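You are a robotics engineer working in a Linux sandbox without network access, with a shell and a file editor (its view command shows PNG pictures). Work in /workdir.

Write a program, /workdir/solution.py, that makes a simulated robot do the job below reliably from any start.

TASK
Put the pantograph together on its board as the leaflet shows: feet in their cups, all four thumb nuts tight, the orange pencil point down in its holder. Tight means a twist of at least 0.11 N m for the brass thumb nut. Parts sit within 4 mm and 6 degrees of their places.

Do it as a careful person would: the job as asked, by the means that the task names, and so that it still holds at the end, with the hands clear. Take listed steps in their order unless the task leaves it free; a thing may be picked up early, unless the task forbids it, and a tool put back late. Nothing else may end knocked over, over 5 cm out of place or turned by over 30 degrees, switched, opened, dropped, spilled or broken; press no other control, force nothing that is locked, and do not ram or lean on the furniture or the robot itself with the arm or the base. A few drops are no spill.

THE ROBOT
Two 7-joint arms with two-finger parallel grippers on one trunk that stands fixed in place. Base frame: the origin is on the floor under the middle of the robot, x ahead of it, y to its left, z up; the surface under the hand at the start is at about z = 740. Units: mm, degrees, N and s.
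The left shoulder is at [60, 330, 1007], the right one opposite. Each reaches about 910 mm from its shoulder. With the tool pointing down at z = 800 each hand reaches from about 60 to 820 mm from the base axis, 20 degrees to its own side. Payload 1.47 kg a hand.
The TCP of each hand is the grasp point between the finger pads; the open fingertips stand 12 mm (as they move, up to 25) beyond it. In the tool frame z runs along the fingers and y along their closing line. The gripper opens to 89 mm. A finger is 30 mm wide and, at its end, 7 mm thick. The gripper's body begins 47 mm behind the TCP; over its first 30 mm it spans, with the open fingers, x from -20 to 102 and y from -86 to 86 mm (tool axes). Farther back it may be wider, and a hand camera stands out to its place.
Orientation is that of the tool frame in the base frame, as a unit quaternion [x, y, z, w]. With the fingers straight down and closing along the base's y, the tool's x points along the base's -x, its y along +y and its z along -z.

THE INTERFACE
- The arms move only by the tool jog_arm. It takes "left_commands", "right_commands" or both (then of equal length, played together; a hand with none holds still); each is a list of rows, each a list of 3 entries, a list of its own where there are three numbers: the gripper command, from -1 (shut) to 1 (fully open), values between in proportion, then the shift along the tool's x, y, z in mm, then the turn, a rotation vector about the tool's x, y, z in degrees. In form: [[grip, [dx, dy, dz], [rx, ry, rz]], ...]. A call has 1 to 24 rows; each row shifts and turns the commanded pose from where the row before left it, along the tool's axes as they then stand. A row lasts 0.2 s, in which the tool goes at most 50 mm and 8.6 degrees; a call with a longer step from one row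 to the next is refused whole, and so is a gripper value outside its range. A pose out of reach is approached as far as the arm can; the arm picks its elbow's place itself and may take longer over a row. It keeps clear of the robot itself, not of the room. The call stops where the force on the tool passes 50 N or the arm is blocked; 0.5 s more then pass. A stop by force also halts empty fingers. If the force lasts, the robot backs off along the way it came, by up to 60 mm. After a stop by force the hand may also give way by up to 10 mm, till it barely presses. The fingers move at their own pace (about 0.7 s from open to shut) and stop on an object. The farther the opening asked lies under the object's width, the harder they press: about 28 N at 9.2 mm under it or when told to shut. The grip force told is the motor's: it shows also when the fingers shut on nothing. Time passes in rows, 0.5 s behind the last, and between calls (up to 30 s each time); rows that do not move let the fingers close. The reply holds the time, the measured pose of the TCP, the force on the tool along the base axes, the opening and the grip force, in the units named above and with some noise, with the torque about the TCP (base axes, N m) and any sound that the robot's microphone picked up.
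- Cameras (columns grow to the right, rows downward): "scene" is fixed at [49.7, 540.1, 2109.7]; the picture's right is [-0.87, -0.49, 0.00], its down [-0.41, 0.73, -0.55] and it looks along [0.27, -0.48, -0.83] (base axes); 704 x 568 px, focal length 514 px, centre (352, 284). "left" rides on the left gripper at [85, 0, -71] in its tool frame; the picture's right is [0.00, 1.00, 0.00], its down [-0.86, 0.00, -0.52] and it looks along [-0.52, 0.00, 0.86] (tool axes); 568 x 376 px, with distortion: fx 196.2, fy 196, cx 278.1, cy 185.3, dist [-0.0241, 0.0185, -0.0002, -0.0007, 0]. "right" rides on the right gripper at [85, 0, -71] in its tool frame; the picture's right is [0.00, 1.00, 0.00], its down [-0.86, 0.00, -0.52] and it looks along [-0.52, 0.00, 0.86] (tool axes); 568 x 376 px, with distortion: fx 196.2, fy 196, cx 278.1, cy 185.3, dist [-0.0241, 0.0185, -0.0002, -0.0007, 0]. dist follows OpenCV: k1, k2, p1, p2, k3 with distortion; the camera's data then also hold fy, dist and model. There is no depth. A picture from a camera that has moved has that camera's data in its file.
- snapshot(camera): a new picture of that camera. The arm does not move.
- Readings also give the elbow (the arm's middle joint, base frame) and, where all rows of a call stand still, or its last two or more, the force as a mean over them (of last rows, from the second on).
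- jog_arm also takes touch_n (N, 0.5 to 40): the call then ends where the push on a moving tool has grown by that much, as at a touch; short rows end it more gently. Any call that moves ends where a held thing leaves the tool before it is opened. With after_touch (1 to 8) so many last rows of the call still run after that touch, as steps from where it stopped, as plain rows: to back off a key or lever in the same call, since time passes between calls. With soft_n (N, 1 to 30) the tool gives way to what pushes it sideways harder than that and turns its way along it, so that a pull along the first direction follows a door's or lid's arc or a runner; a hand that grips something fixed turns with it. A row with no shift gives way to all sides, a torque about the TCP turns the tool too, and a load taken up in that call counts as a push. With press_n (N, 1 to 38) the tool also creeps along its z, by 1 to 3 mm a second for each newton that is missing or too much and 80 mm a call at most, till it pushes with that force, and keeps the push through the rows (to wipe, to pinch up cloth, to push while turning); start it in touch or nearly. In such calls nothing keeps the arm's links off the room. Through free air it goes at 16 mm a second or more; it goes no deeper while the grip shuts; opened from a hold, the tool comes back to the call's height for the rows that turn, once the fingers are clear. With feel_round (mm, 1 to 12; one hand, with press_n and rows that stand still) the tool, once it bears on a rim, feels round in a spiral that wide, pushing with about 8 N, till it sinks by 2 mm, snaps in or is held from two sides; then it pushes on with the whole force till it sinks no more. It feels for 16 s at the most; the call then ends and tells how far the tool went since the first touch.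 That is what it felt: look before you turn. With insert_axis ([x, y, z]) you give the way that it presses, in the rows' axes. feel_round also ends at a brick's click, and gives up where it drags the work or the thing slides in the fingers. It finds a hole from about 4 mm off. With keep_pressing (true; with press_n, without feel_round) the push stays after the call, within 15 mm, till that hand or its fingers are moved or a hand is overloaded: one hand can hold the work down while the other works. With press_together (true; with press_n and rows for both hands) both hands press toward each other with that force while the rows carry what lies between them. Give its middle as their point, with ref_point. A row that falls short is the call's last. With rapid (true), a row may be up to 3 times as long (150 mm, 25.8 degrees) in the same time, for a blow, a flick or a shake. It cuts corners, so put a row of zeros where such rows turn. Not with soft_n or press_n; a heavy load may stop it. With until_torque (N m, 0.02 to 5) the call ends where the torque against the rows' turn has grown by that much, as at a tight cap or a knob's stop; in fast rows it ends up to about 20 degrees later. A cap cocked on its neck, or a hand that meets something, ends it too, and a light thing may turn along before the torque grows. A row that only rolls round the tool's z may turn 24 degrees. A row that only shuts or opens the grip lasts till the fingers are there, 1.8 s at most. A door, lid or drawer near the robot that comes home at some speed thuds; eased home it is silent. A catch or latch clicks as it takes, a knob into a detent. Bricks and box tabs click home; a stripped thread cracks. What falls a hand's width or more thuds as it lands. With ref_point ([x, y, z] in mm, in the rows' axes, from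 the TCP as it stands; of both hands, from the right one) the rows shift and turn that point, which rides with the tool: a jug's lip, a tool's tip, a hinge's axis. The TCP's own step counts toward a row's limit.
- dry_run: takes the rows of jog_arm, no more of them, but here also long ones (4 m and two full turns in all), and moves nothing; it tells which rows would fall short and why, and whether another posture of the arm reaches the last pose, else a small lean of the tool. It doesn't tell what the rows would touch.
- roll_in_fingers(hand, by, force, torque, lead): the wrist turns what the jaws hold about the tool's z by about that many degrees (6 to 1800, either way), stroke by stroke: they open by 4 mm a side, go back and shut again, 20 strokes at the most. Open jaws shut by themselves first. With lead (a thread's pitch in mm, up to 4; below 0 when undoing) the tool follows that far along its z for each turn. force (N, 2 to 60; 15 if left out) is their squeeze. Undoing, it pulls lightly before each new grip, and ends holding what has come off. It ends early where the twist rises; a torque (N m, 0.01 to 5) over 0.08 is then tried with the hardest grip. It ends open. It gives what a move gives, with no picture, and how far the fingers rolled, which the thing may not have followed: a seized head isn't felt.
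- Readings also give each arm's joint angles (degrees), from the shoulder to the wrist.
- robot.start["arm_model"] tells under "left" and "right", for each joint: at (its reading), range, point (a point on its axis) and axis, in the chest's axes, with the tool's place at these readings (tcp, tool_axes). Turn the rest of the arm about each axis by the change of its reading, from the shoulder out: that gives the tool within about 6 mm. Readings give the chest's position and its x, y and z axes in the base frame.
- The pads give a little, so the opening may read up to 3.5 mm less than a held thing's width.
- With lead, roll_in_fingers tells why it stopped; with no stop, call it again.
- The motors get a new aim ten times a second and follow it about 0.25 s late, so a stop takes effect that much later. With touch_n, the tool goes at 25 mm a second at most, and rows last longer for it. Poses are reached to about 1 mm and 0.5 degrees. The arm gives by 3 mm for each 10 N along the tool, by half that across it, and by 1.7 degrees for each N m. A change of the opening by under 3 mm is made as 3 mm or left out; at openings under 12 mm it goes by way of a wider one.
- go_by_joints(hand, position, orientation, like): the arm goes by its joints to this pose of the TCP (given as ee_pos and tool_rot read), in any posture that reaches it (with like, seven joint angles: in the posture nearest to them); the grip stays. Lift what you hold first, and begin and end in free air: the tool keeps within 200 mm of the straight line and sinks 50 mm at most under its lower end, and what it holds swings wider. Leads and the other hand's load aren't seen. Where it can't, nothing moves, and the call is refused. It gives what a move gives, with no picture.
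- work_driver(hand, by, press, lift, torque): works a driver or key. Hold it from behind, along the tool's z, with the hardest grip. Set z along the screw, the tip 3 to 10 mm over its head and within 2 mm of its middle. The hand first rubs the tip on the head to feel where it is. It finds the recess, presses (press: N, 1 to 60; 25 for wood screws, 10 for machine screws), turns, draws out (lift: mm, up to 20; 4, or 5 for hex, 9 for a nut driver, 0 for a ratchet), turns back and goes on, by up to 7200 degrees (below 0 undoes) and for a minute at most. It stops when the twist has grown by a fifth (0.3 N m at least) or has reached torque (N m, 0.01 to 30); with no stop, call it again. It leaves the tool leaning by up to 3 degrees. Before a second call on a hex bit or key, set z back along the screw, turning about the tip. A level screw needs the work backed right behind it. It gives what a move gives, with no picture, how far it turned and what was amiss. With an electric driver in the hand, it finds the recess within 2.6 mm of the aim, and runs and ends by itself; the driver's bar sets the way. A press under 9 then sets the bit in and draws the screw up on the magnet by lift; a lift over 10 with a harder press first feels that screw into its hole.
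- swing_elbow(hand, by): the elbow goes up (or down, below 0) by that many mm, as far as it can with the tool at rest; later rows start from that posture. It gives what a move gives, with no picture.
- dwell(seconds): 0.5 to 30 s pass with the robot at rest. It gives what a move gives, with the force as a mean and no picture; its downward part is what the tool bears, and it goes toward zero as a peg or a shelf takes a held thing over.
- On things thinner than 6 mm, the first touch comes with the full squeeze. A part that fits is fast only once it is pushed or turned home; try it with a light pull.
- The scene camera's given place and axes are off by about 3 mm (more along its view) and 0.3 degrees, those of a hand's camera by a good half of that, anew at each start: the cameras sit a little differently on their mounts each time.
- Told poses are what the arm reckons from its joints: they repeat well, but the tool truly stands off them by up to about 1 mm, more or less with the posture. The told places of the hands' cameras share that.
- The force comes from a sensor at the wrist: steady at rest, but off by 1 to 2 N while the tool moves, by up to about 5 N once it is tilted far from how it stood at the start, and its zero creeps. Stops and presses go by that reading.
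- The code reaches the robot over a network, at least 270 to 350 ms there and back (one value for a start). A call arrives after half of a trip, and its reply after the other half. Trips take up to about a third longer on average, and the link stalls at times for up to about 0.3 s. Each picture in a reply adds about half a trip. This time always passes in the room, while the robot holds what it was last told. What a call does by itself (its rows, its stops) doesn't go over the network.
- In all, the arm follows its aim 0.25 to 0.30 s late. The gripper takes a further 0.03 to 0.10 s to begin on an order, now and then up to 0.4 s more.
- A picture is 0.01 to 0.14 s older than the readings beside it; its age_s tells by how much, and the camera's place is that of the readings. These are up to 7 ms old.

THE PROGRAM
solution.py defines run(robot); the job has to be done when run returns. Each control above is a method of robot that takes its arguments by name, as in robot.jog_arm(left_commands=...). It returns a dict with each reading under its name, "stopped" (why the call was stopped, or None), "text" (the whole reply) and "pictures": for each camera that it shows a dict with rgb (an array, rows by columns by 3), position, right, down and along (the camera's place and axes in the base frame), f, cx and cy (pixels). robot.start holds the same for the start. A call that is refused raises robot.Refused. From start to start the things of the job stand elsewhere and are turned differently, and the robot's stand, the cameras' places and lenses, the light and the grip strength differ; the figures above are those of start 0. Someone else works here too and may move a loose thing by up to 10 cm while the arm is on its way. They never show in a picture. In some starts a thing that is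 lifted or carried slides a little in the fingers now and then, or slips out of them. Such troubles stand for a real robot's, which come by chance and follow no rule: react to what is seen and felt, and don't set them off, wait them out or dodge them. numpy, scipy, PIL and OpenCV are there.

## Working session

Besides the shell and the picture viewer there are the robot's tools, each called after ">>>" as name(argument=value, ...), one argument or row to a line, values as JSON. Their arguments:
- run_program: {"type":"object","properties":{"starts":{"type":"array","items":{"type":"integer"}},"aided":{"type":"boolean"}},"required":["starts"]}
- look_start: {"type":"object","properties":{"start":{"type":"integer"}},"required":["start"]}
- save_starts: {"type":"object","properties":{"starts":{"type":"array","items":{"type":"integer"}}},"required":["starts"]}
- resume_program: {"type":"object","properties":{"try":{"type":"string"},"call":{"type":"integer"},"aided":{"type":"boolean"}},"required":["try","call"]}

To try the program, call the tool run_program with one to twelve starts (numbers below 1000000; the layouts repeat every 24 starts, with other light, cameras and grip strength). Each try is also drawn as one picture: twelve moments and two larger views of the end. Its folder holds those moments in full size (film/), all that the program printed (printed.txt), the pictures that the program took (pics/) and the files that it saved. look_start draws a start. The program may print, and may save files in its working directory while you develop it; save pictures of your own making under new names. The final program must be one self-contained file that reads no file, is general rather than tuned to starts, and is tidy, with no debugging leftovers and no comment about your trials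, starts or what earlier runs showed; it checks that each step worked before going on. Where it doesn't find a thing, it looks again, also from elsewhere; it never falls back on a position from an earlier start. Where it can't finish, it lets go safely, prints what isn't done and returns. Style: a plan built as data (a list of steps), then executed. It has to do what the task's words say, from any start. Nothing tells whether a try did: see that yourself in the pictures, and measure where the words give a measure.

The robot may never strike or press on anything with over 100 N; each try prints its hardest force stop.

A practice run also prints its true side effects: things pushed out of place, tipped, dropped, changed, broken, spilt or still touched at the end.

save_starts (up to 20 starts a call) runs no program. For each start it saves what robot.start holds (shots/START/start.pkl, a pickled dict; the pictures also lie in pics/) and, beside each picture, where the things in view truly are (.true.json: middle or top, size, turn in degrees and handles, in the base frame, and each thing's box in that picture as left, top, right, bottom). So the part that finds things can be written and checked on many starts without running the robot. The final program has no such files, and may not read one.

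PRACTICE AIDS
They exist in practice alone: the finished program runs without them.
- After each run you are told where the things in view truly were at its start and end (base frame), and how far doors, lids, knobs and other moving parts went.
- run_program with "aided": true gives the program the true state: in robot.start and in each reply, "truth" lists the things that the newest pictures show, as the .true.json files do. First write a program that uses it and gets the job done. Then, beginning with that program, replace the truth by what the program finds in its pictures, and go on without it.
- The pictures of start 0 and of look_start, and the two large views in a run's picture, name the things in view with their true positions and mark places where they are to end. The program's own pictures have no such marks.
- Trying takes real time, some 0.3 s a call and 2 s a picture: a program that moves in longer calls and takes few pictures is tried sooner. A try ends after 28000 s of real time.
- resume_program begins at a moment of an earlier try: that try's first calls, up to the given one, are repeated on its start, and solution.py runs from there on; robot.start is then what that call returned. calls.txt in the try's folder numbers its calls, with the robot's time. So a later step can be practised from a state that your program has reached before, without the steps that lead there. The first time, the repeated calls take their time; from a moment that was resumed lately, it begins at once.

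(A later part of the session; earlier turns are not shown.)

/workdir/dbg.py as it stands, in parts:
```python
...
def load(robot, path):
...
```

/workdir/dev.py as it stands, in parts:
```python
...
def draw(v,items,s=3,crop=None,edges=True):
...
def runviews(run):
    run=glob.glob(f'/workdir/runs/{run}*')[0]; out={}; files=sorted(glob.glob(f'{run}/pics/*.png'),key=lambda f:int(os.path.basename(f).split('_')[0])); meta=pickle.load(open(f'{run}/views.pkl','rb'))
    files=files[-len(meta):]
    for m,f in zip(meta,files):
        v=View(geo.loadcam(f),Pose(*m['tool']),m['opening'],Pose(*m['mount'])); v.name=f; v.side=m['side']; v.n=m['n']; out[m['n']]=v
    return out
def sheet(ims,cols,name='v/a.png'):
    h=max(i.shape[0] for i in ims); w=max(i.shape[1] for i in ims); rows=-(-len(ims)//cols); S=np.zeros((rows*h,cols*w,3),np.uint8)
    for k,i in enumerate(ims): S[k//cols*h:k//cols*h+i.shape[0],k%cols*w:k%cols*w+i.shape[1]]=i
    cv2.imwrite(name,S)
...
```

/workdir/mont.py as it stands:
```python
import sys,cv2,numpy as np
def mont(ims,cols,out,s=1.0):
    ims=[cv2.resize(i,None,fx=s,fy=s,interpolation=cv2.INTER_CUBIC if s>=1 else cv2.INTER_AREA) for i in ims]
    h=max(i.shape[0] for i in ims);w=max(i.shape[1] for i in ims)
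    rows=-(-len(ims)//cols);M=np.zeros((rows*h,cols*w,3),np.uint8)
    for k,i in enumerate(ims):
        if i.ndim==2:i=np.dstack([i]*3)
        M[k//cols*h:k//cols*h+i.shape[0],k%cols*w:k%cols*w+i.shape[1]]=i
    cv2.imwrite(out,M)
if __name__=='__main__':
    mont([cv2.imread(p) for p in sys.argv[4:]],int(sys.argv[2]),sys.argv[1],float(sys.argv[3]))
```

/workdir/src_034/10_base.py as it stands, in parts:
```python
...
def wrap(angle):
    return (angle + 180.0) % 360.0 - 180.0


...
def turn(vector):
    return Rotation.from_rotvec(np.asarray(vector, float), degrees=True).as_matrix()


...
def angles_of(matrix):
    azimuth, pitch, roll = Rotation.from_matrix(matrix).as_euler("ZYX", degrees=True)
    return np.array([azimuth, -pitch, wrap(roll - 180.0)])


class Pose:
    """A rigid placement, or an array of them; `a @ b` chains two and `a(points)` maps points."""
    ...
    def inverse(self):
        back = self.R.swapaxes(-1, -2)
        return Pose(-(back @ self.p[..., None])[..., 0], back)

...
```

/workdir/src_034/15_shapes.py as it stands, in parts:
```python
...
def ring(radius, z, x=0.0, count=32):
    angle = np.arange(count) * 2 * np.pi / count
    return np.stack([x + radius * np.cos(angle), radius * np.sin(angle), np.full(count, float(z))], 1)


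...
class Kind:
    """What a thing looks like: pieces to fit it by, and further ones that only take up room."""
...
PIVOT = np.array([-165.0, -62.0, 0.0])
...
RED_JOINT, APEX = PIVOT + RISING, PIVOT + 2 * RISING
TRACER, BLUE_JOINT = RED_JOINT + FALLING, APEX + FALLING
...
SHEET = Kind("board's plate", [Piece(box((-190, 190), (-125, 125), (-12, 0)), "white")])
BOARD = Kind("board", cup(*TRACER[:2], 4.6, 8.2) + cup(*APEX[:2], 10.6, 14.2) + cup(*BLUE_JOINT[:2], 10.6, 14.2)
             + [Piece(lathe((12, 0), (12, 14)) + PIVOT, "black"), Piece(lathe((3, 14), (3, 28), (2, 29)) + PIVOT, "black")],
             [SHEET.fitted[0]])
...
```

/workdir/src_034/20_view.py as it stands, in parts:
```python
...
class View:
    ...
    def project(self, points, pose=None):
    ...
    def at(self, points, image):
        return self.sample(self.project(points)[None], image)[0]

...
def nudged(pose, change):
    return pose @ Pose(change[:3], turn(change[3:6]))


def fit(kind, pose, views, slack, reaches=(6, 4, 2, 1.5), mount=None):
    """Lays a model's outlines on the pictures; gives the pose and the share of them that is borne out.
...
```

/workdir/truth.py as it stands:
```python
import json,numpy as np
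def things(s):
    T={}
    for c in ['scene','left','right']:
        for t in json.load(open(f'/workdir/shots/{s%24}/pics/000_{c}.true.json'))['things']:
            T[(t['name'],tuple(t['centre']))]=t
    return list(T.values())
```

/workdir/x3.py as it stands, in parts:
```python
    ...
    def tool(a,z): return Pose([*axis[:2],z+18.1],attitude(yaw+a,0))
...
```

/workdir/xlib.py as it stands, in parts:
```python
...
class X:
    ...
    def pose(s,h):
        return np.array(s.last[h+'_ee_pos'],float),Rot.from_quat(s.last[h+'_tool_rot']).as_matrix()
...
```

View /workdir/v/a.png

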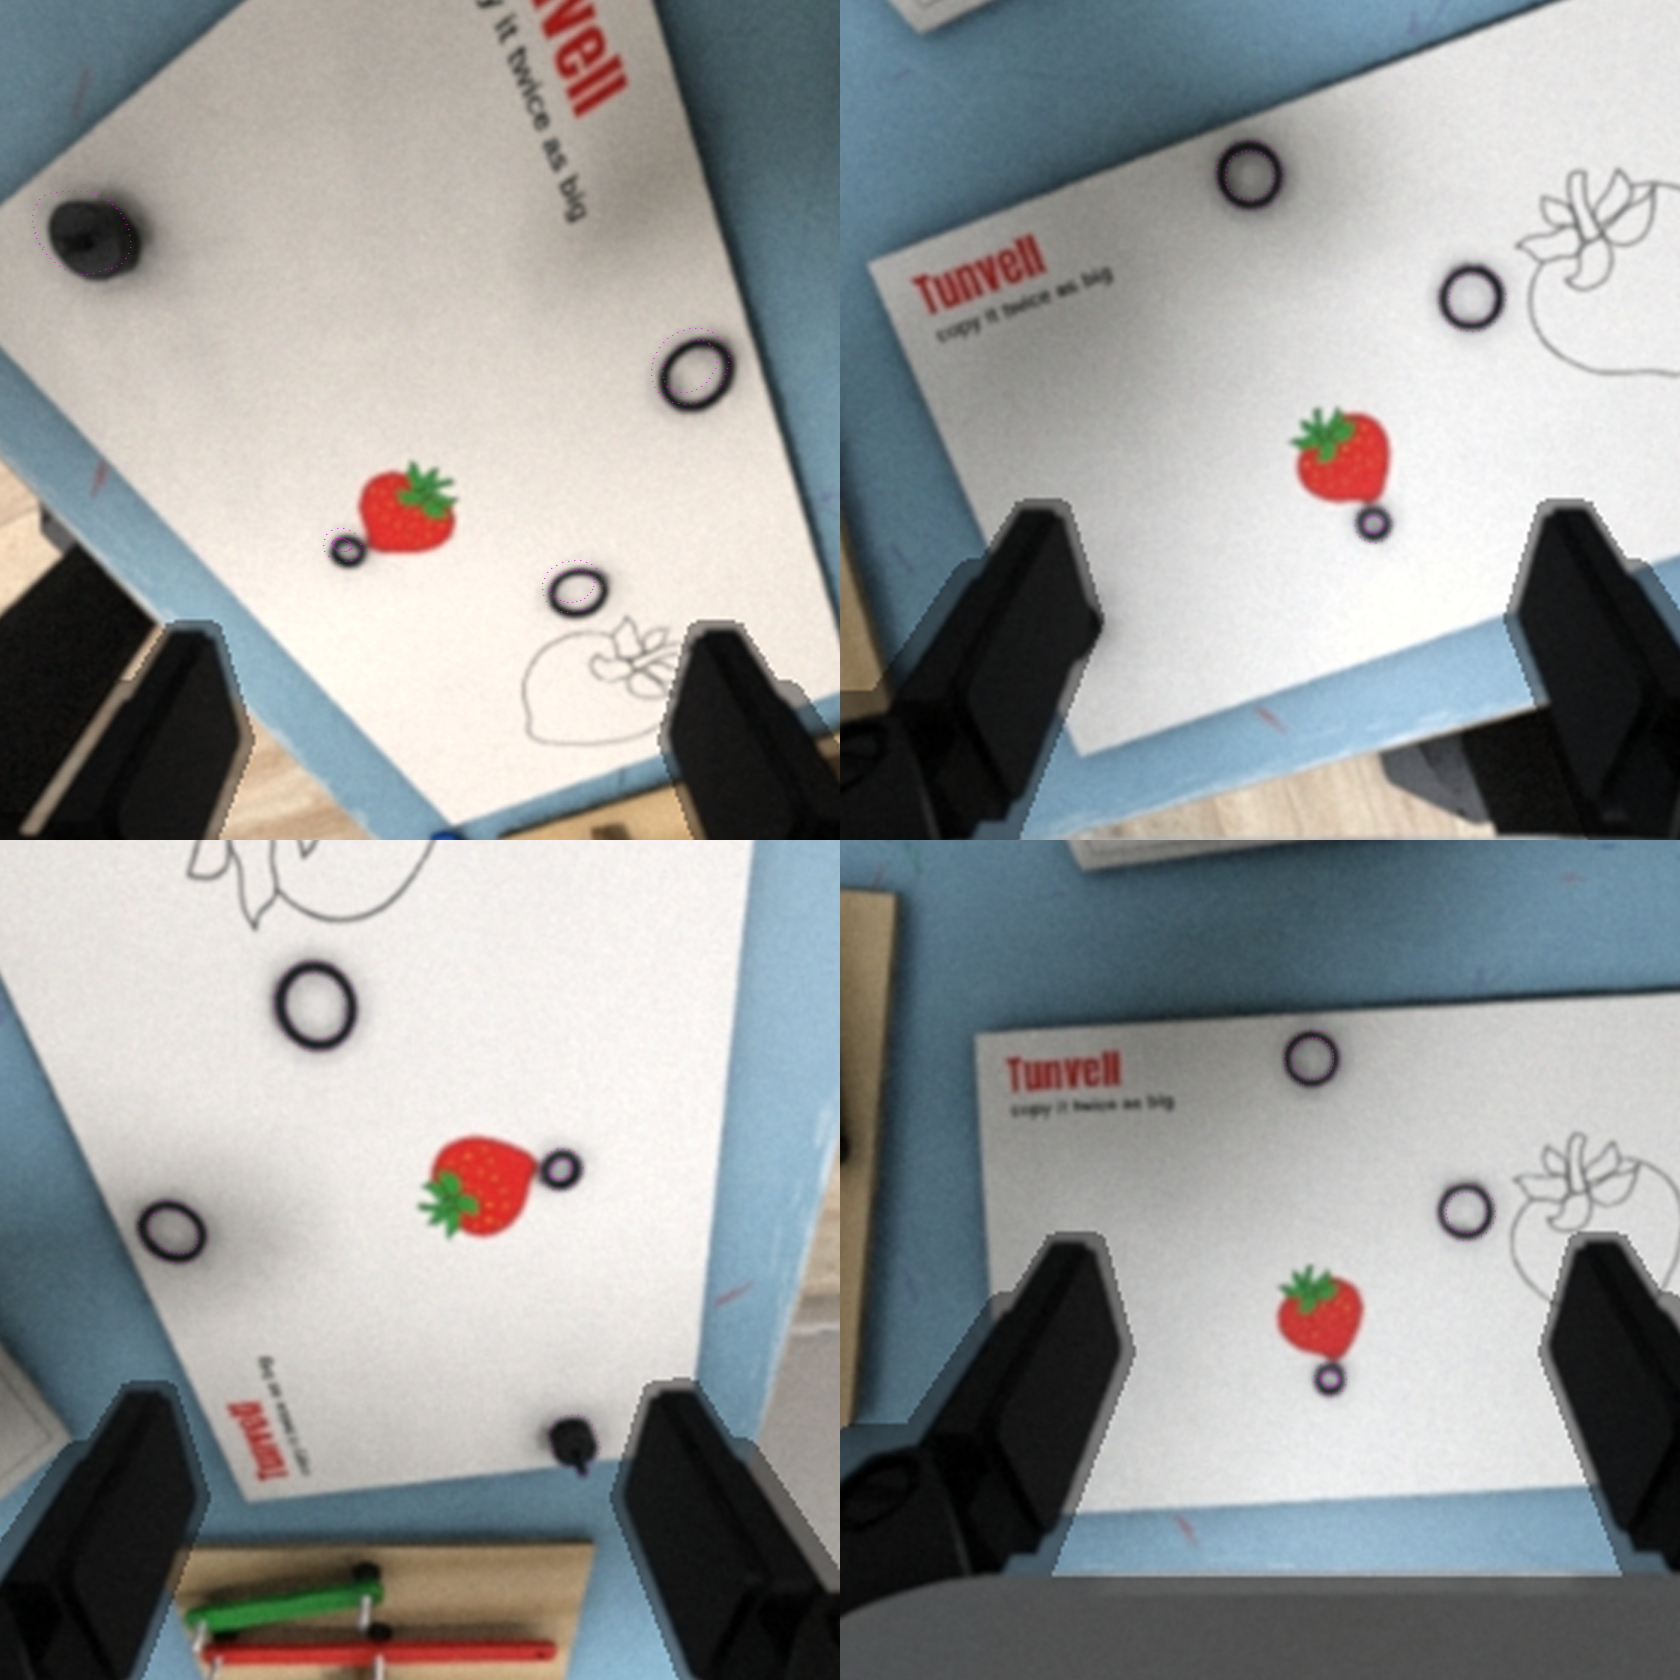

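```bash
cd /workdir; cat > t27.py <<'E'
from dev import *
from scipy.optimize import least_squares
import sys
def measure(run,side):
    V=runviews(run); st=pickle.load(open(f'runs/{run}/s0.pkl','rb')); B=Pose(*st['board'])
    ns=(3,4,5,6,14,15,16) if side=='left' else (7,8,9,10,11,12,13)
    obs=[]
    for n in ns:
        v=V[n]
        b,s=fit(BOARD,B,[v],(4,4,4,1,1,1),(8,6,4,3,2,1.5))
        for k,(pieces,c) in enumerate(((BOARD.fitted[0:2],TRACER+[0,0,1.5]),(BOARD.fitted[2:4],APEX+[0,0,1.5]),(BOARD.fitted[4:6],BLUE_JOINT+[0,0,1.5]),(BOARD.fitted[6:8],PIVOT+[0,0,8]))):
            if v.at(b(ring(15,0)+c),v.free).min()<0.9: continue
            p,s=fit(Kind('x',pieces),b,[v],(2,2,0,0,0,0),(3,2,1.5,1.5))
            if s>0.6: obs.append((v,c,v.project(p(c)),k))
    return B,obs
def solve(B,obs,sl):
    sl=np.array(sl,float); free=np.flatnonzero(sl>0)
    def res(x,prior=True):
        z=np.zeros(len(sl)); z[free]=x; out=[]
        b=nudged(B,z[:6]); M=nudged(Pose(),z[6:12])
        for v,c,px,k in obs:
            w=copy.copy(v); w.focal=v.focal*(1+z[12]/100); w.centre=v.centre+z[13:15]; w.dist=v.dist+[z[15],0,0,0,0]
            out.append(w.project(b(c),v.pose@M)-px)
        return np.concatenate([np.ravel(out)/0.2,x/sl[free]]) if prior else np.array(out)
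    r=least_squares(res,np.zeros(len(free))); z=np.zeros(len(sl)); z[free]=r.x
    return z,res(r.x,False)
if __name__=='__main__':
  for run,side in [a.split(':') for a in sys.argv[1:]]:
    B,obs=measure(run,side); print(run,side,len(obs))
    for name,sl in dict(mount=[3,3,.3,0,0,1,2,2,3,.25,.25,.25,0,0,0,0],wide=[3,3,.3,0,0,1,5,5,5,2,2,2,0,0,0,0],focal=[3,3,.3,0,0,1,2,2,3,.25,.25,.25,2,0,0,0],centre=[3,3,.3,0,0,1,2,2,3,.25,.25,.25,0,3,3,0],
        both=[3,3,.3,0,0,1,2,2,3,.25,.25,.25,2,3,3,0],k1=[3,3,.3,0,0,1,2,2,3,.25,.25,.25,2,3,3,.02],tilt=[3,3,2,1,1,1,2,2,3,.25,.25,.25,0,0,0,0]).items():
        z,r=solve(B,obs,sl); print(f'  {name:7s} rms {np.sqrt((r**2).mean()):.2f}',z)
        if name in('both',) and len(sys.argv)==2:
            for (v,c,px,k),e in zip(obs,r): print('     ',v.n,k,px.round(),e)
E
python3 t27.py 034_start31:left; python3 t27.py 034_start31:right 027_start19:right 027_start19:left
```

```text
034_start31 left 25
  mount   rms 0.85 [ 1.03  1.29  0.57  0.    0.    0.08  2.72 -1.14 -3.14 -0.83 -0.39  0.32  0.    0.    0.    0.  ]
  wide    rms 0.85 [ 1.03  1.28  0.51  0.    0.    0.08  2.75 -1.34 -3.12 -0.87 -0.4   0.33  0.    0.    0.    0.  ]
  focal   rms 0.83 [ 1.02  1.25  0.18  0.    0.    0.08  2.46 -1.41 -7.34 -0.87 -0.32  0.33  1.81  0.    0.    0.  ]
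  centre  rms 0.61 [ 1.48  1.38  0.56  0.    0.    0.27 -6.26  0.35 -2.97 -0.93 -0.45  0.36  0.   -7.12  1.62  0.  ]
  both    rms 0.61 [ 1.47  1.37  0.53  0.    0.    0.27 -6.19  0.5  -3.77 -0.95 -0.44  0.36  0.32 -7.05  1.8   0.  ]
      3 0 [467. 170.] [-1.47  0.47]
      3 1 [463.  61.] [-0.47 -0.14]
      3 2 [517. 112.] [-0.45  0.12]
      3 3 [372. 174.] [-0.96  1.18]
      4 0 [453. 261.] [-0.08  0.09]
      4 1 [447. 155.] [ 0.88 -0.1 ]
      4 2 [500. 205.] [1.28 0.11]
      5 0 [276. 262.] [0.36 0.06]
      5 1 [270. 155.] [ 0.22 -0.03]
      5 2 [321. 206.] [0.46 0.09]
      6 0 [262. 170.] [0.46 0.26]
      6 1 [256.  63.] [ 0.32 -0.95]
      6 2 [307. 114.] [ 0.72 -0.26]
      6 3 [164. 175.] [0.58 0.19]
      14 0 [243. 190.] [-0.74 -0.41]
      14 1 [359. 131.] [ 0.01 -1.33]
      14 2 [319. 204.] [-0.99 -0.79]
      14 3 [158.  86.] [-0.22  0.44]
      15 0 [301. 221.] [0.59 0.05]
      15 1 [260. 105.] [ 0.65 -0.27]
      15 2 [334. 146.] [ 0.87 -0.17]
      16 0 [328. 142.] [-0.38 -0.04]
      16 1 [199. 163.] [-0.53  0.85]
      16 2 [247.  88.] [0.01 0.34]
      16 3 [332. 233.] [-1.08  0.25]
  k1      rms 0.61 [ 1.52  1.41  0.52  0.    0.    0.3  -6.46  0.64 -4.46 -0.91 -0.27  0.36  0.47 -6.64  1.78  0.  ]
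  tilt    rms 0.83 [ 1.05  1.26  1.18 -0.52 -0.45  0.08  2.33 -1.73 -3.31 -0.97 -0.31  0.32  0.    0.    0.    0.  ]
034_start31 right 17
  mount   rms 0.12 [ 1.03  1.74 -0.13  0.    0.    0.   -1.38  0.15 -1.62 -0.16  0.18  0.1   0.    0.    0.    0.  ]
  wide    rms 0.12 [ 1.04  1.74 -0.11  0.    0.   -0.   -1.47  0.15 -1.69 -0.16  0.2   0.1   0.    0.    0.    0.  ]
  focal   rms 0.12 [ 1.03  1.74 -0.13  0.    0.   -0.   -1.33  0.14 -2.04 -0.16  0.17  0.1   0.16  0.    0.    0.  ]
  centre  rms 0.11 [ 1.05  1.74 -0.11  0.    0.   -0.03 -1.25 -0.86 -1.47 -0.1   0.17  0.13  0.    0.05 -0.94  0.  ]
  both    rms 0.11 [ 1.05  1.74 -0.11  0.    0.   -0.03 -1.24 -0.86 -1.5  -0.11  0.17  0.13  0.01  0.05 -0.94  0.  ]
  k1      rms 0.10 [ 1.04  1.72 -0.11  0.    0.   -0.03 -1.13 -0.85 -1.62 -0.06  0.02  0.12  0.01 -0.41 -1.1   0.  ]
  tilt    rms 0.08 [ 0.97  1.74 -0.21  0.02 -0.3   0.01 -1.23  0.17 -1.39 -0.14  0.16  0.08  0.    0.    0.    0.  ]
027_start19 right 25
  mount   rms 0.19 [ 0.23  0.93 -0.09  0.    0.    0.1  -1.65  1.39  2.82  0.44  0.14 -0.27  0.    0.    0.    0.  ]
  wide    rms 0.19 [ 0.23  0.93 -0.08  0.    0.    0.1  -1.69  1.53  2.8   0.47  0.15 -0.27  0.    0.    0.    0.  ]
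  focal   rms 0.19 [ 0.23  0.93 -0.1   0.    0.    0.1  -1.66  1.38  2.66  0.44  0.14 -0.26  0.06  0.    0.    0.  ]
  centre  rms 0.18 [ 0.24  0.97 -0.13  0.    0.    0.11 -2.67  0.74  2.87  0.46  0.14 -0.25  0.   -0.76 -0.56  0.  ]
  both    rms 0.18 [ 0.23  0.96 -0.12  0.    0.    0.11 -2.69  0.49  3.82  0.48  0.14 -0.25 -0.36 -0.78 -0.79  0.  ]
  k1      rms 0.18 [ 0.23  0.96 -0.11  0.    0.    0.11 -2.67  0.5   3.62  0.48  0.11 -0.25 -0.3  -0.9  -0.8   0.  ]
  tilt    rms 0.17 [ 0.29  0.94 -0.11  0.08  0.23  0.06 -1.77  1.77  2.66  0.5   0.17 -0.26  0.    0.    0.    0.  ]
027_start19 left 20
  mount   rms 0.20 [ 0.04  0.08  0.11  0.    0.    0.08  2.14  0.94  1.43  0.2   0.07 -0.04  0.    0.    0.    0.  ]
  wide    rms 0.20 [ 0.04  0.07  0.12  0.    0.    0.08  2.16  1.06  1.43  0.22  0.06 -0.04  0.    0.    0.    0.  ]
  focal   rms 0.18 [ 0.07  0.03 -0.02  0.    0.    0.09  2.09  0.76 -1.02  0.15  0.08 -0.05  1.01  0.    0.    0.  ]
  centre  rms 0.20 [ 0.03  0.13  0.03  0.    0.    0.12  1.21  0.25  1.6   0.23  0.06 -0.05  0.   -0.74 -0.62  0.  ]
  both    rms 0.16 [ 0.07  0.08 -0.1   0.    0.    0.13  0.54  1.29 -2.57  0.11  0.06 -0.04  1.59 -1.24  0.54  0.  ]
  k1      rms 0.16 [ 0.06  0.08 -0.08  0.    0.    0.12  0.54  1.29 -2.13  0.09 -0.05 -0.05  1.46 -1.66  0.6  -0.  ]
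  tilt    rms 0.18 [ 0.05  0.03  0.42  0.02 -0.21  0.05  2.14  0.8   1.36  0.15  0.07 -0.05  0.    0.    0.    0.  ]
```

```bash
cd /workdir; cat > t28.py <<'E'
from t27 import *
B,obs=measure('034_start31','left')
Br=Pose([664,118.6,752],B.R)
for ns in ((3,4,5,6),(14,15,16),(3,4,5,6,15,16),(3,4,5,6,14,15),(3,4,5,6,14,16)):
  o=[x for x in obs if x[0].n in ns]
  for name,sl in dict(mount=[3,3,.3,0,0,1,2,2,3,.25,.25,.25,0,0,0,0],fixed=[.3,.3,.3,0,0,.1,5,5,5,2,2,2,0,0,0,0]).items():
    z,r=solve(Br,o,sl); print(ns,f'  {name:7s} rms {np.sqrt((r**2).mean()):.2f}',z[:12])
V=runviews('034_start31')
for n in (3,4,5,6,14,15,16,72,73,74,75,76,77):
    v=V[n]; j=json.load(open(v.name[:-3]+'json')); print(n,v.side,v.tool.p,angles_of(v.tool.R),j['age_s'],v.pose.p-j['position'])
E
python3 t28.py; grep -E "^(3|4|5|6|7|8|9|1[0-9]|4[0-9]) l" runs/034_start31/joints.txt | cut -c1-200
```

```text
(3, 4, 5, 6)   mount   rms 0.60 [-4.43 -0.79  0.01  0.    0.    0.27  0.85 -1.45 -2.14 -0.97 -0.6   0.35]
(3, 4, 5, 6)   fixed   rms 0.60 [-0.04  0.01  0.02  0.    0.    0.21  5.31 -2.94 -2.31 -1.05 -0.62  0.38]
(14, 15, 16)   mount   rms 0.38 [ 0.87  0.52  0.14  0.    0.    1.83 -1.96  1.16 -2.91 -0.26  0.75 -1.29]
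(14, 15, 16)   fixed   rms 0.56 [ 0.69 -0.13  0.24  0.    0.    0.42 -0.75  1.51 -3.22 -0.19  0.32 -0.02]
(3, 4, 5, 6, 15, 16)   mount   rms 0.54 [-0.91 -1.79  0.02  0.    0.    0.13  3.93 -0.27 -1.99 -0.92 -0.54  0.35]
(3, 4, 5, 6, 15, 16)   fixed   rms 0.54 [-0.83 -1.57 -0.21  0.    0.    0.12  3.83 -0.65 -1.82 -0.95 -0.53  0.35]
(3, 4, 5, 6, 14, 15)   mount   rms 0.64 [-0.07  1.88  0.28  0.    0.    0.03  4.3  -3.27 -2.87 -0.8  -0.57  0.34]
(3, 4, 5, 6, 14, 15)   fixed   rms 0.64 [-0.15  1.55  0.42  0.    0.    0.02  4.2  -3.31 -3.12 -0.86 -0.58  0.35]
(3, 4, 5, 6, 14, 16)   mount   rms 0.89 [ 0.21 -0.5   0.62  0.    0.    0.05  2.25 -1.25 -3.04 -0.85 -0.32  0.35]
(3, 4, 5, 6, 14, 16)   fixed   rms 0.89 [ 0.2  -0.48  0.52  0.    0.    0.04  2.27 -1.51 -2.98 -0.89 -0.33  0.35]
3 left [545.  419.6 944.8] [ 0.13 31.21 -0.04] 0.042 [-1.1   0.13 -1.13]
4 left [684.9 400.  945. ] [-0.04 31.32  0.13] 0.03 [-1.1   0.22 -0.66]
5 left [685.3 130.6 944.9] [-0.2  30.96  0.29] 0.016 [-0.94  0.51 -0.89]
6 left [545.  110.6 945.1] [-0.07 30.96  0.26] 0.047 [-1.24  0.34 -0.89]
14 left [670.5 163.1 906.9] [63.34  0.16  0.04] 0.029 [-1.11  0.27 -0.97]
15 left [641.8 155.5 913.1] [-16.74  24.97   0.06] 0.029 [-1.14  0.38 -0.75]
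16 left [661.7 131.9 907.2] [-96.65  -0.    -0.  ] 0.039 [-0.94  0.17 -0.7 ]
72 left [643.2 177.  887.4] [60.1  -0.04  0.16] 0.024 [ 2.38 -0.76  1.03]
73 left [669.5 164.8 860.8] [-14.7   -0.23  -0.03] 0.034 [-1.24 -3.21  0.96]
74 left [640.2 167.2 887.3] [-89.84   0.16  -0.  ] 0.04 [-4.4  -0.51  1.24]
75 left [656.9 142.2 900.3] [-60.     0.06  -0.1 ] 0.04 [-3.14 -1.73  1.39]
76 left [640.7 177.4 904.7] [-4.95 14.61 -2.83] 0.047 [-1.06 -3.11  1.11]
77 left [665.4 193.2 900. ] [39.88 -0.25 -0.03] 0.022 [ 1.8  -1.57  1.22]
3 l [550. 490. 940.] [18.  5.  0.] J [ -4.   7. -14. 115.   2.  53.  -2.] E [ 143.  349. 1292.] P [451.   0.  53.   0.] w 88.8 F [0. 0. 0.] [-0.01  0.    0.01]
4 l [545. 420. 945.] [ 0. 31. -0.] J [-39. -10.  30. 142.  32.  18. -37.] E [  71.  306. 1303.] P [326. -19.  16.  30.] w 88.8 F [-0.2 -0.1 -0.3] [ 0.03 -0.07  0.02]
5 l [545. 420. 945.] [ 0. 31. -0.] J [-39. -10.  29. 142.  32.  18. -37.] E [  71.  306. 1303.] P [326. -19.  16.  29.] w 88.8 F [ 0.  -0.2 -0.2] [ 0.03 -0.04  0.01]
7 l [685. 401. 945.] [-0. 31.  0.] J [ -2.  15.  -5. 115.  13.  20. -17.] E [ 184.  339. 1277.] P [451. -10.  19.  15.] w 88.8 F [-0.2 -0.1  0. ] [ 0.02 -0.02  0.  ]
8 l [685. 400. 945.] [-0. 31.  0.] J [ -2.  15.  -5. 115.  13.  19. -17.] E [ 184.  338. 1277.] P [451. -10.  19.  15.] w 88.8 F [-0.2 -0.3  0. ] [ 0.03 -0.02  0.03]
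10 l [685. 131. 945.] [-0. 31.  0.] J [ 22.  20.  -3. 106. -21.  26.  36.] E [ 200.  277. 1264.] P [487.  23.  26. -37.] w 88.8 F [-0.3 -0.2 -0.1] [ 0.03 -0.06  0.02]
11 l [685. 131. 945.] [-0. 31.  0.] J [ 22.  20.  -3. 106. -21.  26.  36.] E [ 200.  277. 1264.] P [487.  23.  26. -37.] w 88.8 F [-0.2 -0.4 -0.2] [ 0.05 -0.06  0.03]
13 l [545. 111. 945.] [-0. 31.  0.] J [ 29.  -1.  -3. 132. -34.  25.  54.] E [ 103.  309. 1301.] P [379.  34.  25. -55.] w 88.8 F [-0.2 -0.3 -0.1] [ 0.04 -0.03  0.02]
14 l [545. 111. 945.] [-0. 31.  0.] J [ 29.  -1.  -3. 132. -34.  25.  54.] E [ 103.  309. 1301.] P [379.  34.  25. -55.] w 88.8 F [-0.2 -0.2 -0.1] [ 0.03 -0.03  0.02]
16 l [551. 490. 940.] [18.  5. -0.] J [  8.   7. -28. 115.   5.  54.  -4.] E [ 147.  342. 1292.] P [453.  -0.  54.   1.] w 88.8 F [-0.2 -0.1  0. ] [ 0.01 -0.04 -0.01]
42 l [671. 163. 907.] [63.  0.  0.] J [ 30.  37. -21.  78.  13.  68.  71.] E [ 255.  239. 1212.] P [576.   0.  67. -79.] w 88.8 F [ 0.  -0.2  0.2] [0.02 0.   0.  ]
43 l [670. 163. 907.] [63.  0.  0.] J [ 30.  37. -21.  78.  13.  68.  71.] E [ 255.  239. 1213.] P [576.   0.  67. -79.] w 88.8 F [-0.2 -0.2  0.1] [ 0.03 -0.03  0.  ]
45 l [642. 155. 913.] [-17.  25.   0.] J [ 23.  15.  -6. 117.   4.  23.  -3.] E [ 180.  285. 1276.] P [446.   0.  23.  -0.] w 88.8 F [-0.1 -0.2  0.1] [ 0.03 -0.02  0.  ]
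46 l [642. 156. 913.] [-17.  25.   0.] J [ 23.  15.  -6. 117.   4.  23.  -2.] E [ 180.  285. 1276.] P [445.   0.  23.  -0.] w 88.8 F [-0.2 -0.2 -0.2] [ 0.03 -0.05  0.01]
48 l [662. 132. 907.] [-97.  -0.   0.] J [ 14.  35.   6.  78.  -4.  67. -77.] E [ 264.  273. 1216.] P [577.  -0.  67.  79.] w 88.8 F [-0.3 -0.1  0.3] [ 0.   -0.05  0.01]
49 l [662. 132. 907.] [-97.  -0.  -0.] J [ 14.  35.   6.  78.  -4.  67. -76.] E [ 264.  273. 1216.] P [577.  -0.  67.  78.] w 88.8 F [-0.2  0.   0.1] [-0.01 -0.04  0.01]
```

```bash
cd /workdir; cat > t28.py <<'E'
from t27 import *
B,obs=measure('034_start31','left')
Br=Pose([664,118.6,752],B.R)
o=[x for x in obs if x[0].n in (3,4,5,6)]
for name,sl in dict(none=[1e-3,0,0,0,0,0,0,0,0,0,0,0,0,0,0,0],mount=[.3,.3,.3,0,0,.1,5,5,5,2,2,2,0,0,0,0],all=[.3,.3,.3,0,0,.1,50,50,50,20,20,20,10,30,30,.2]).items():
    z,r=solve(Br,o if name!='none' else obs,sl); print(f'  {name:7s} rms {np.sqrt((r**2).mean()):.2f}',z)
    for (v,c,px,k),e in zip(o if name!='none' else obs,r): print('     ',v.n,k,px.round(),e,end='')
    print()
V=runviews('034_start31')
ims=[]
for n in (3,4,5,6):
    v=V[n]
    ims.append(draw(v,[(BOARD,Br),(SHEET,Br)],s=3,crop=(Br([0,0,0]),140),edges=False))
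sheet(ims,2)
E
python3 t28.py
```

```text
  none    rms 1.93 [-0.  0.  0.  0.  0.  0.  0.  0.  0.  0.  0.  0.  0.  0.  0.  0.]
      3 0 [467. 170.] [-0.79  3.26]      3 1 [463.  61.] [-0.62  4.11]      3 2 [517. 112.] [-1.61  4.28]      3 3 [372. 174.] [0.26 2.84]      4 0 [453. 261.] [1.58 3.31]      4 1 [447. 155.] [2.14 2.58]      4 2 [500. 205.] [2.1  3.32]      5 0 [276. 262.] [0.83 2.68]      5 1 [270. 155.] [1.79 1.32]      5 2 [321. 206.] [1.86 2.33]      6 0 [262. 170.] [1.37 1.64]      6 1 [256.  63.] [2.54 0.69]      6 2 [307. 114.] [2.36 1.68]      6 3 [164. 175.] [0.26 0.47]      14 0 [243. 190.] [-0.2   0.51]      14 1 [359. 131.] [1.22 0.45]      14 2 [319. 204.] [0.41 1.05]      14 3 [158.  86.] [-1.19 -0.99]      15 0 [301. 221.] [1.   2.33]      15 1 [260. 105.] [1.68 0.88]      15 2 [334. 146.] [1.86 1.93]      16 0 [328. 142.] [0.22 2.45]      16 1 [199. 163.] [-0.87  1.89]      16 2 [247.  88.] [0.08 1.77]      16 3 [332. 233.] [0.01 3.17]
  mount   rms 0.60 [-0.04  0.01  0.02  0.    0.    0.21  5.31 -2.94 -2.31 -1.05 -0.62  0.38  0.    0.    0.    0.  ]
      3 0 [467. 170.] [-1.4   0.37]      3 1 [463.  61.] [-0.44 -0.46]      3 2 [517. 112.] [-0.56  0.02]      3 3 [372. 174.] [-1.27  1.04]      4 0 [453. 261.] [-0.14  0.1 ]      4 1 [447. 155.] [ 1.05 -0.25]      4 2 [500. 205.] [1.26 0.12]      5 0 [276. 262.] [ 0.16 -0.09]      5 1 [270. 155.] [ 0.   -0.06]      5 2 [321. 206.] [0.25 0.1 ]      6 0 [262. 170.] [0.16 0.24]      6 1 [256.  63.] [ 0.05 -1.01]      6 2 [307. 114.] [ 0.45 -0.31]      6 3 [164. 175.] [0.47 0.14]
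  all     rms 0.52 [ -0.01   0.02   0.02   0.     0.     0.29 -32.59  50.68 -25.97  -0.91  -1.17   0.28   8.06 -27.1   35.08  -0.01]
      3 0 [467. 170.] [-1.41  0.55]      3 1 [463.  61.] [-0.49 -0.49]      3 2 [517. 112.] [-0.3  -0.44]      3 3 [372. 174.] [-0.7   0.47]      4 0 [453. 261.] [-0.34  0.46]      4 1 [447. 155.] [ 0.92 -0.15]      4 2 [500. 205.] [0.9  0.01]      5 0 [276. 262.] [-0.16  0.67]      5 1 [270. 155.] [-0.12 -0.3 ]      5 2 [321. 206.] [0.38 0.03]      6 0 [262. 170.] [0.1  0.03]      6 1 [256.  63.] [ 0.06 -0.26]      6 2 [307. 114.] [ 0.43 -0.41]      6 3 [164. 175.] [ 0.71 -0.19]
```

View /workdir/v/a.png

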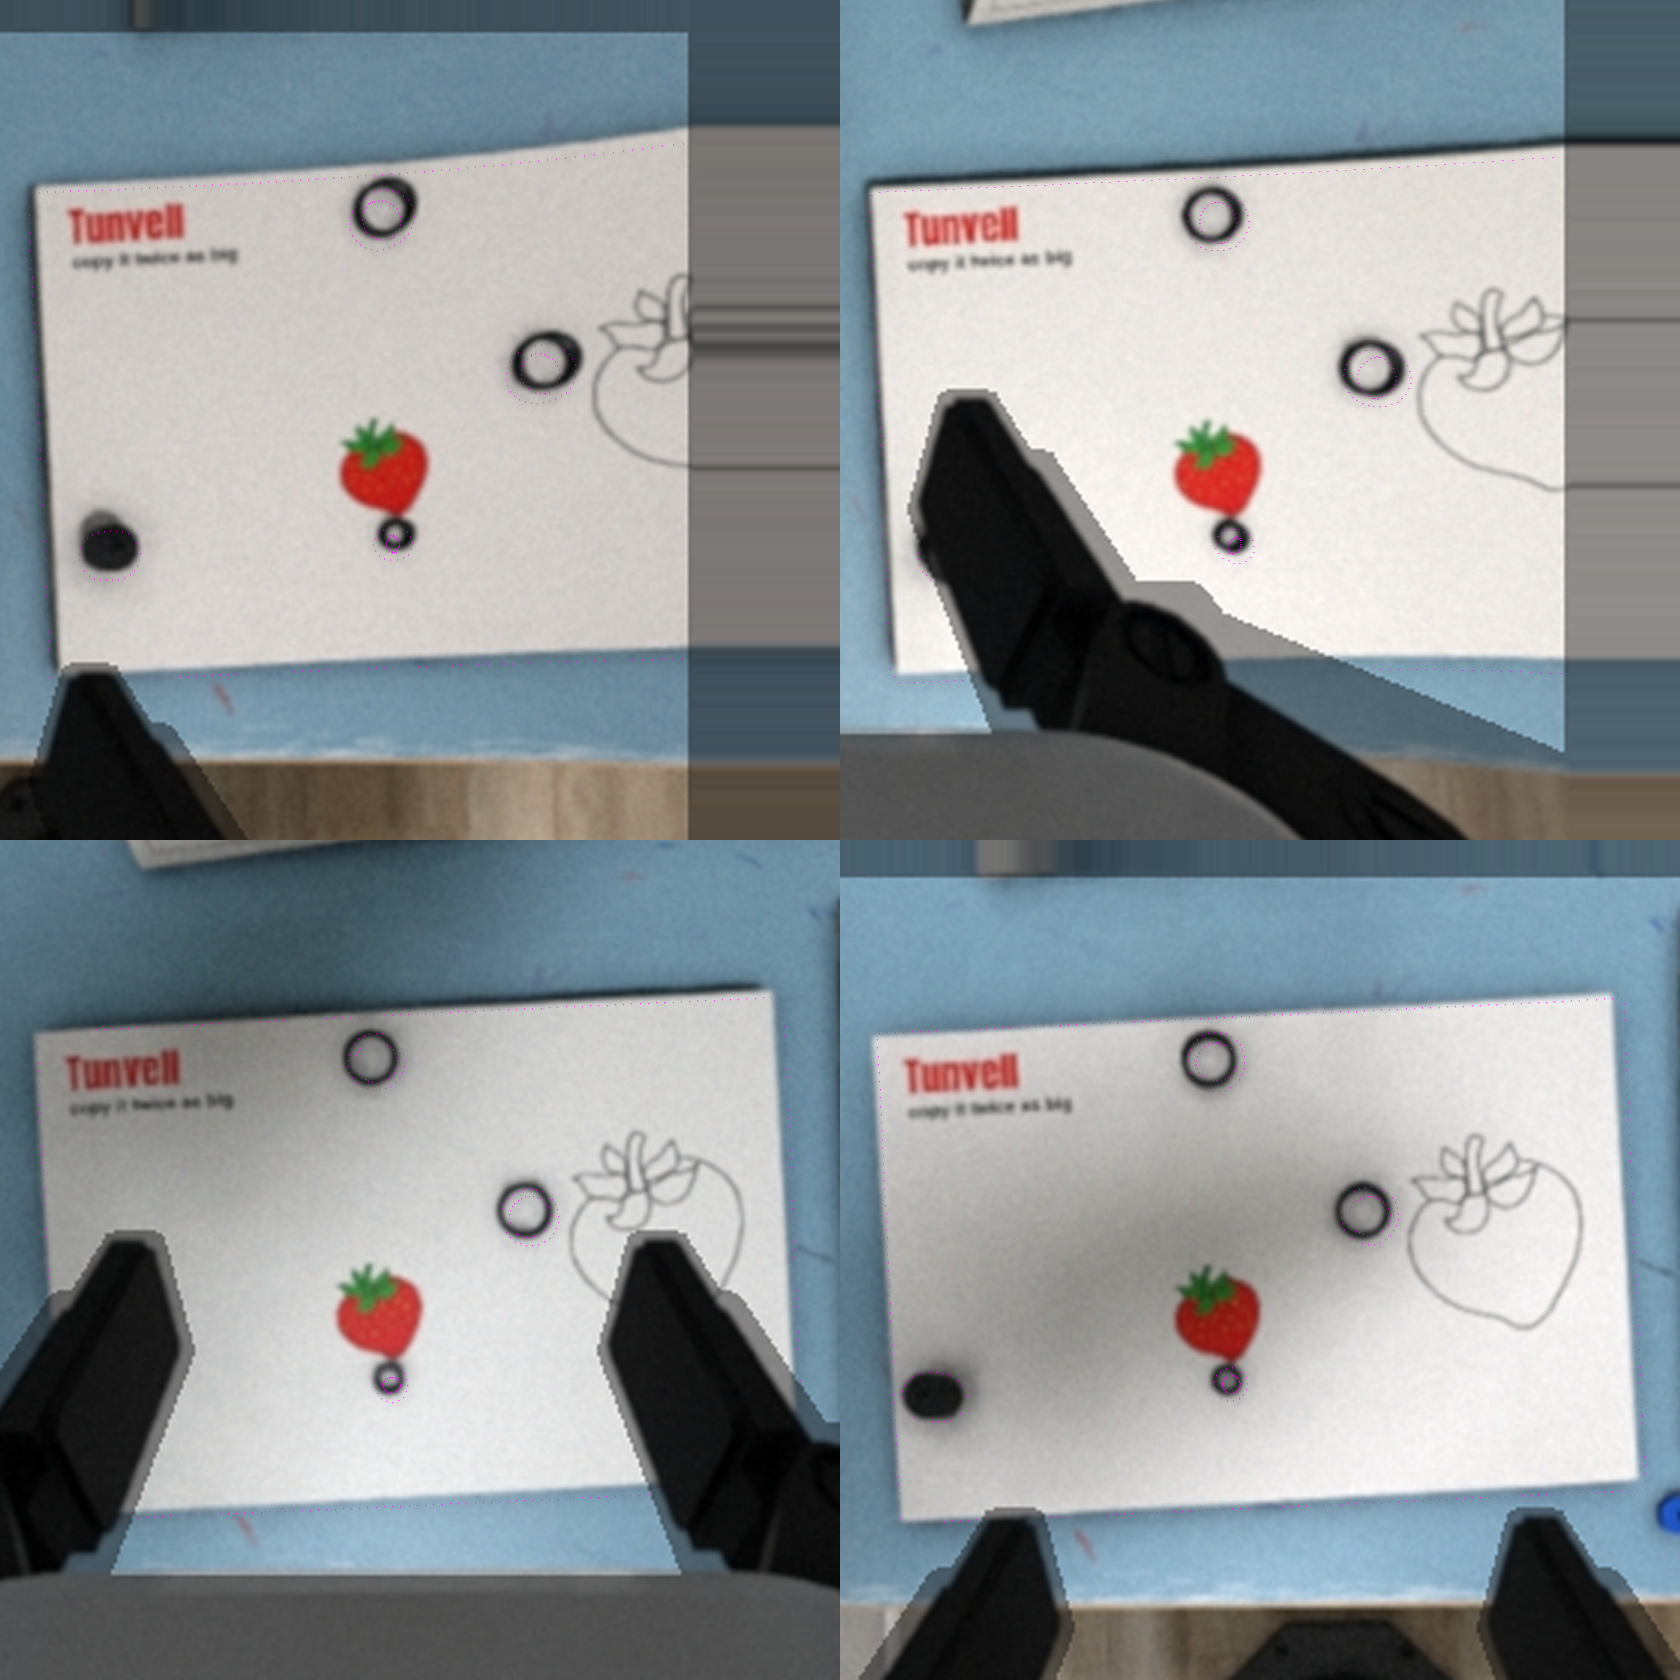

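```bash
cd /workdir; cat > t29.py <<'E'
from t27 import *
import re
AM=pickle.load(open('shots/7/start.pkl','rb'))['arm_model']
def fk(side,q):
    m=AM[side]; T=Pose(); J=m['joints'] if 'joints' in m else m
    for j,a in zip(J,q):
        R=turn(np.array(j['axis'])*(a-j['at'])); p=np.array(j['point'],float); T=T@Pose(p-R@p,R)
    return Pose([0,0,1007])@T@Pose(m['tcp'],np.array(m['tool_axes']).T)
def joints(run,side,tool):
    best=None
    for l in open(f'runs/{run}/joints.txt'):
        g=re.findall(r'\[([^\]]*)\]',l)
        if l.split()[1]!=side[0]: continue
        p=np.array(g[0].split(),float); a=np.array(g[1].split(),float); d=np.linalg.norm(p-tool.p)+np.abs(wrap(a-angles_of(tool.R))).sum()
        if d<3.5: return np.array(g[2].split(),float)
def solvej(run,side,B,obs,sl):
    sl=np.array(sl,float); free=np.flatnonzero(sl>0); Q={v.n:joints(run,side,v.tool) for v,*_ in obs}; F={n:fk(side,q) for n,q in Q.items()}
    def res(x,prior=True):
        z=np.zeros(len(sl)); z[free]=x; out=[]
        b=nudged(B,z[:6]); M=nudged(Pose(),z[6:12]); D={n:fk(side,q+z[12:19])@F[n].inverse() for n,q in Q.items()}
        for v,c,px,k in obs: out.append(v.project(b(c),D[v.n]@v.pose@M)-px)
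        return np.concatenate([np.ravel(out)/0.2,x/sl[free]]) if prior else np.array(out)
    r=least_squares(res,np.zeros(len(free))); z=np.zeros(len(sl)); z[free]=r.x
    return z,res(r.x,False),{n:(fk(side,q+z[12:19]).p-F[n].p).round(1) for n,q in Q.items()}
if __name__=='__main__':
  print({k:(v if k!='joints' else v[0]) for k,v in AM['left'].items()})
  for run,side in [a.split(':') for a in sys.argv[1:]]:
    B,obs=measure(run,side); print(run,side,len(obs))
    for s in (0,.1,.3,1):
        z,r,D=solvej(run,side,B,obs,[3,3,.3,0,0,1,2,2,3,.25,.25,.25]+[s]*7); print(f'  {s} rms {np.sqrt((r**2).mean()):.2f}',z[[0,1,2,5]],z[6:12],z[12:],*D.values())
E
python3 t29.py 034_start31:left 034_start31:right 027_start19:right 027_start19:left
```

```text
{'at': [39.85, -13.4, -13.45, 114.17, -3.18, 78.88, -152.62], 'range': [[-175.0, 175.0], [-116.0, 118.0], [-175.0, 175.0], [-3.0, 181.0], [-175.0, 175.0], [-95.0, 178.0], [-175.0, 175.0]], 'point': [[60.0, 330.0, 0.0], [60.0, 330.0, 0.0], [7.9, 373.5, 285.0], [53.8, 351.1, 296.9], [367.5, 193.5, 306.8], [367.5, 193.5, 306.8], [435.0, 158.6, 209.8]], 'axis': [[0.0, 0.0, -1.0], [0.6408, 0.7677, 0.0], [0.178, -0.1486, -0.9728], [0.4495, 0.8916, -0.0539], [-0.8715, 0.451, 0.1926], [0.4597, 0.8881, 0.0005], [-0.0005, -0.0003, 1.0]], 'slides': [False, False, False, False, False, False, False], 'tcp': [435.1, 158.7, 60.0], 'tool_axes': [[-1.0, -0.0002, -0.0005], [-0.0002, 1.0, 0.0003], [0.0005, 0.0003, -1.0]]}
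034_start31 left 25Traceback (most recent call last):
  File "/workdir/t29.py", line 30, in <module>
    z,r,D=solvej(run,side,B,obs,[3,3,.3,0,0,1,2,2,3,.25,.25,.25]+[s]*7); print(f'  {s} rms {np.sqrt((r**2).mean()):.2f}',z[[0,1,2,5]],z[6:12],z[12:],*D.values())
          ~~~~~~^^^^^^^^^^^^^^^^^^^^^^^^^^^^^^^^^^^^^^^^^^^^^^^^^^^^^^^
  File "/workdir/t29.py", line 17, in solvej
    sl=np.array(sl,float); free=np.flatnonzero(sl>0); Q={v.n:joints(run,side,v.tool) for v,*_ in obs}; F={n:fk(side,q) for n,q in Q.items()}
                                                                                                            ~~^^^^^^^^
  File "/workdir/t29.py", line 7, in fk
    R=turn(np.array(j['axis'])*(a-j['at'])); p=np.array(j['point'],float); T=T@Pose(p-R@p,R)
                    ~^^^^^^^^
TypeError: string indices must be integers, not 'str'
```

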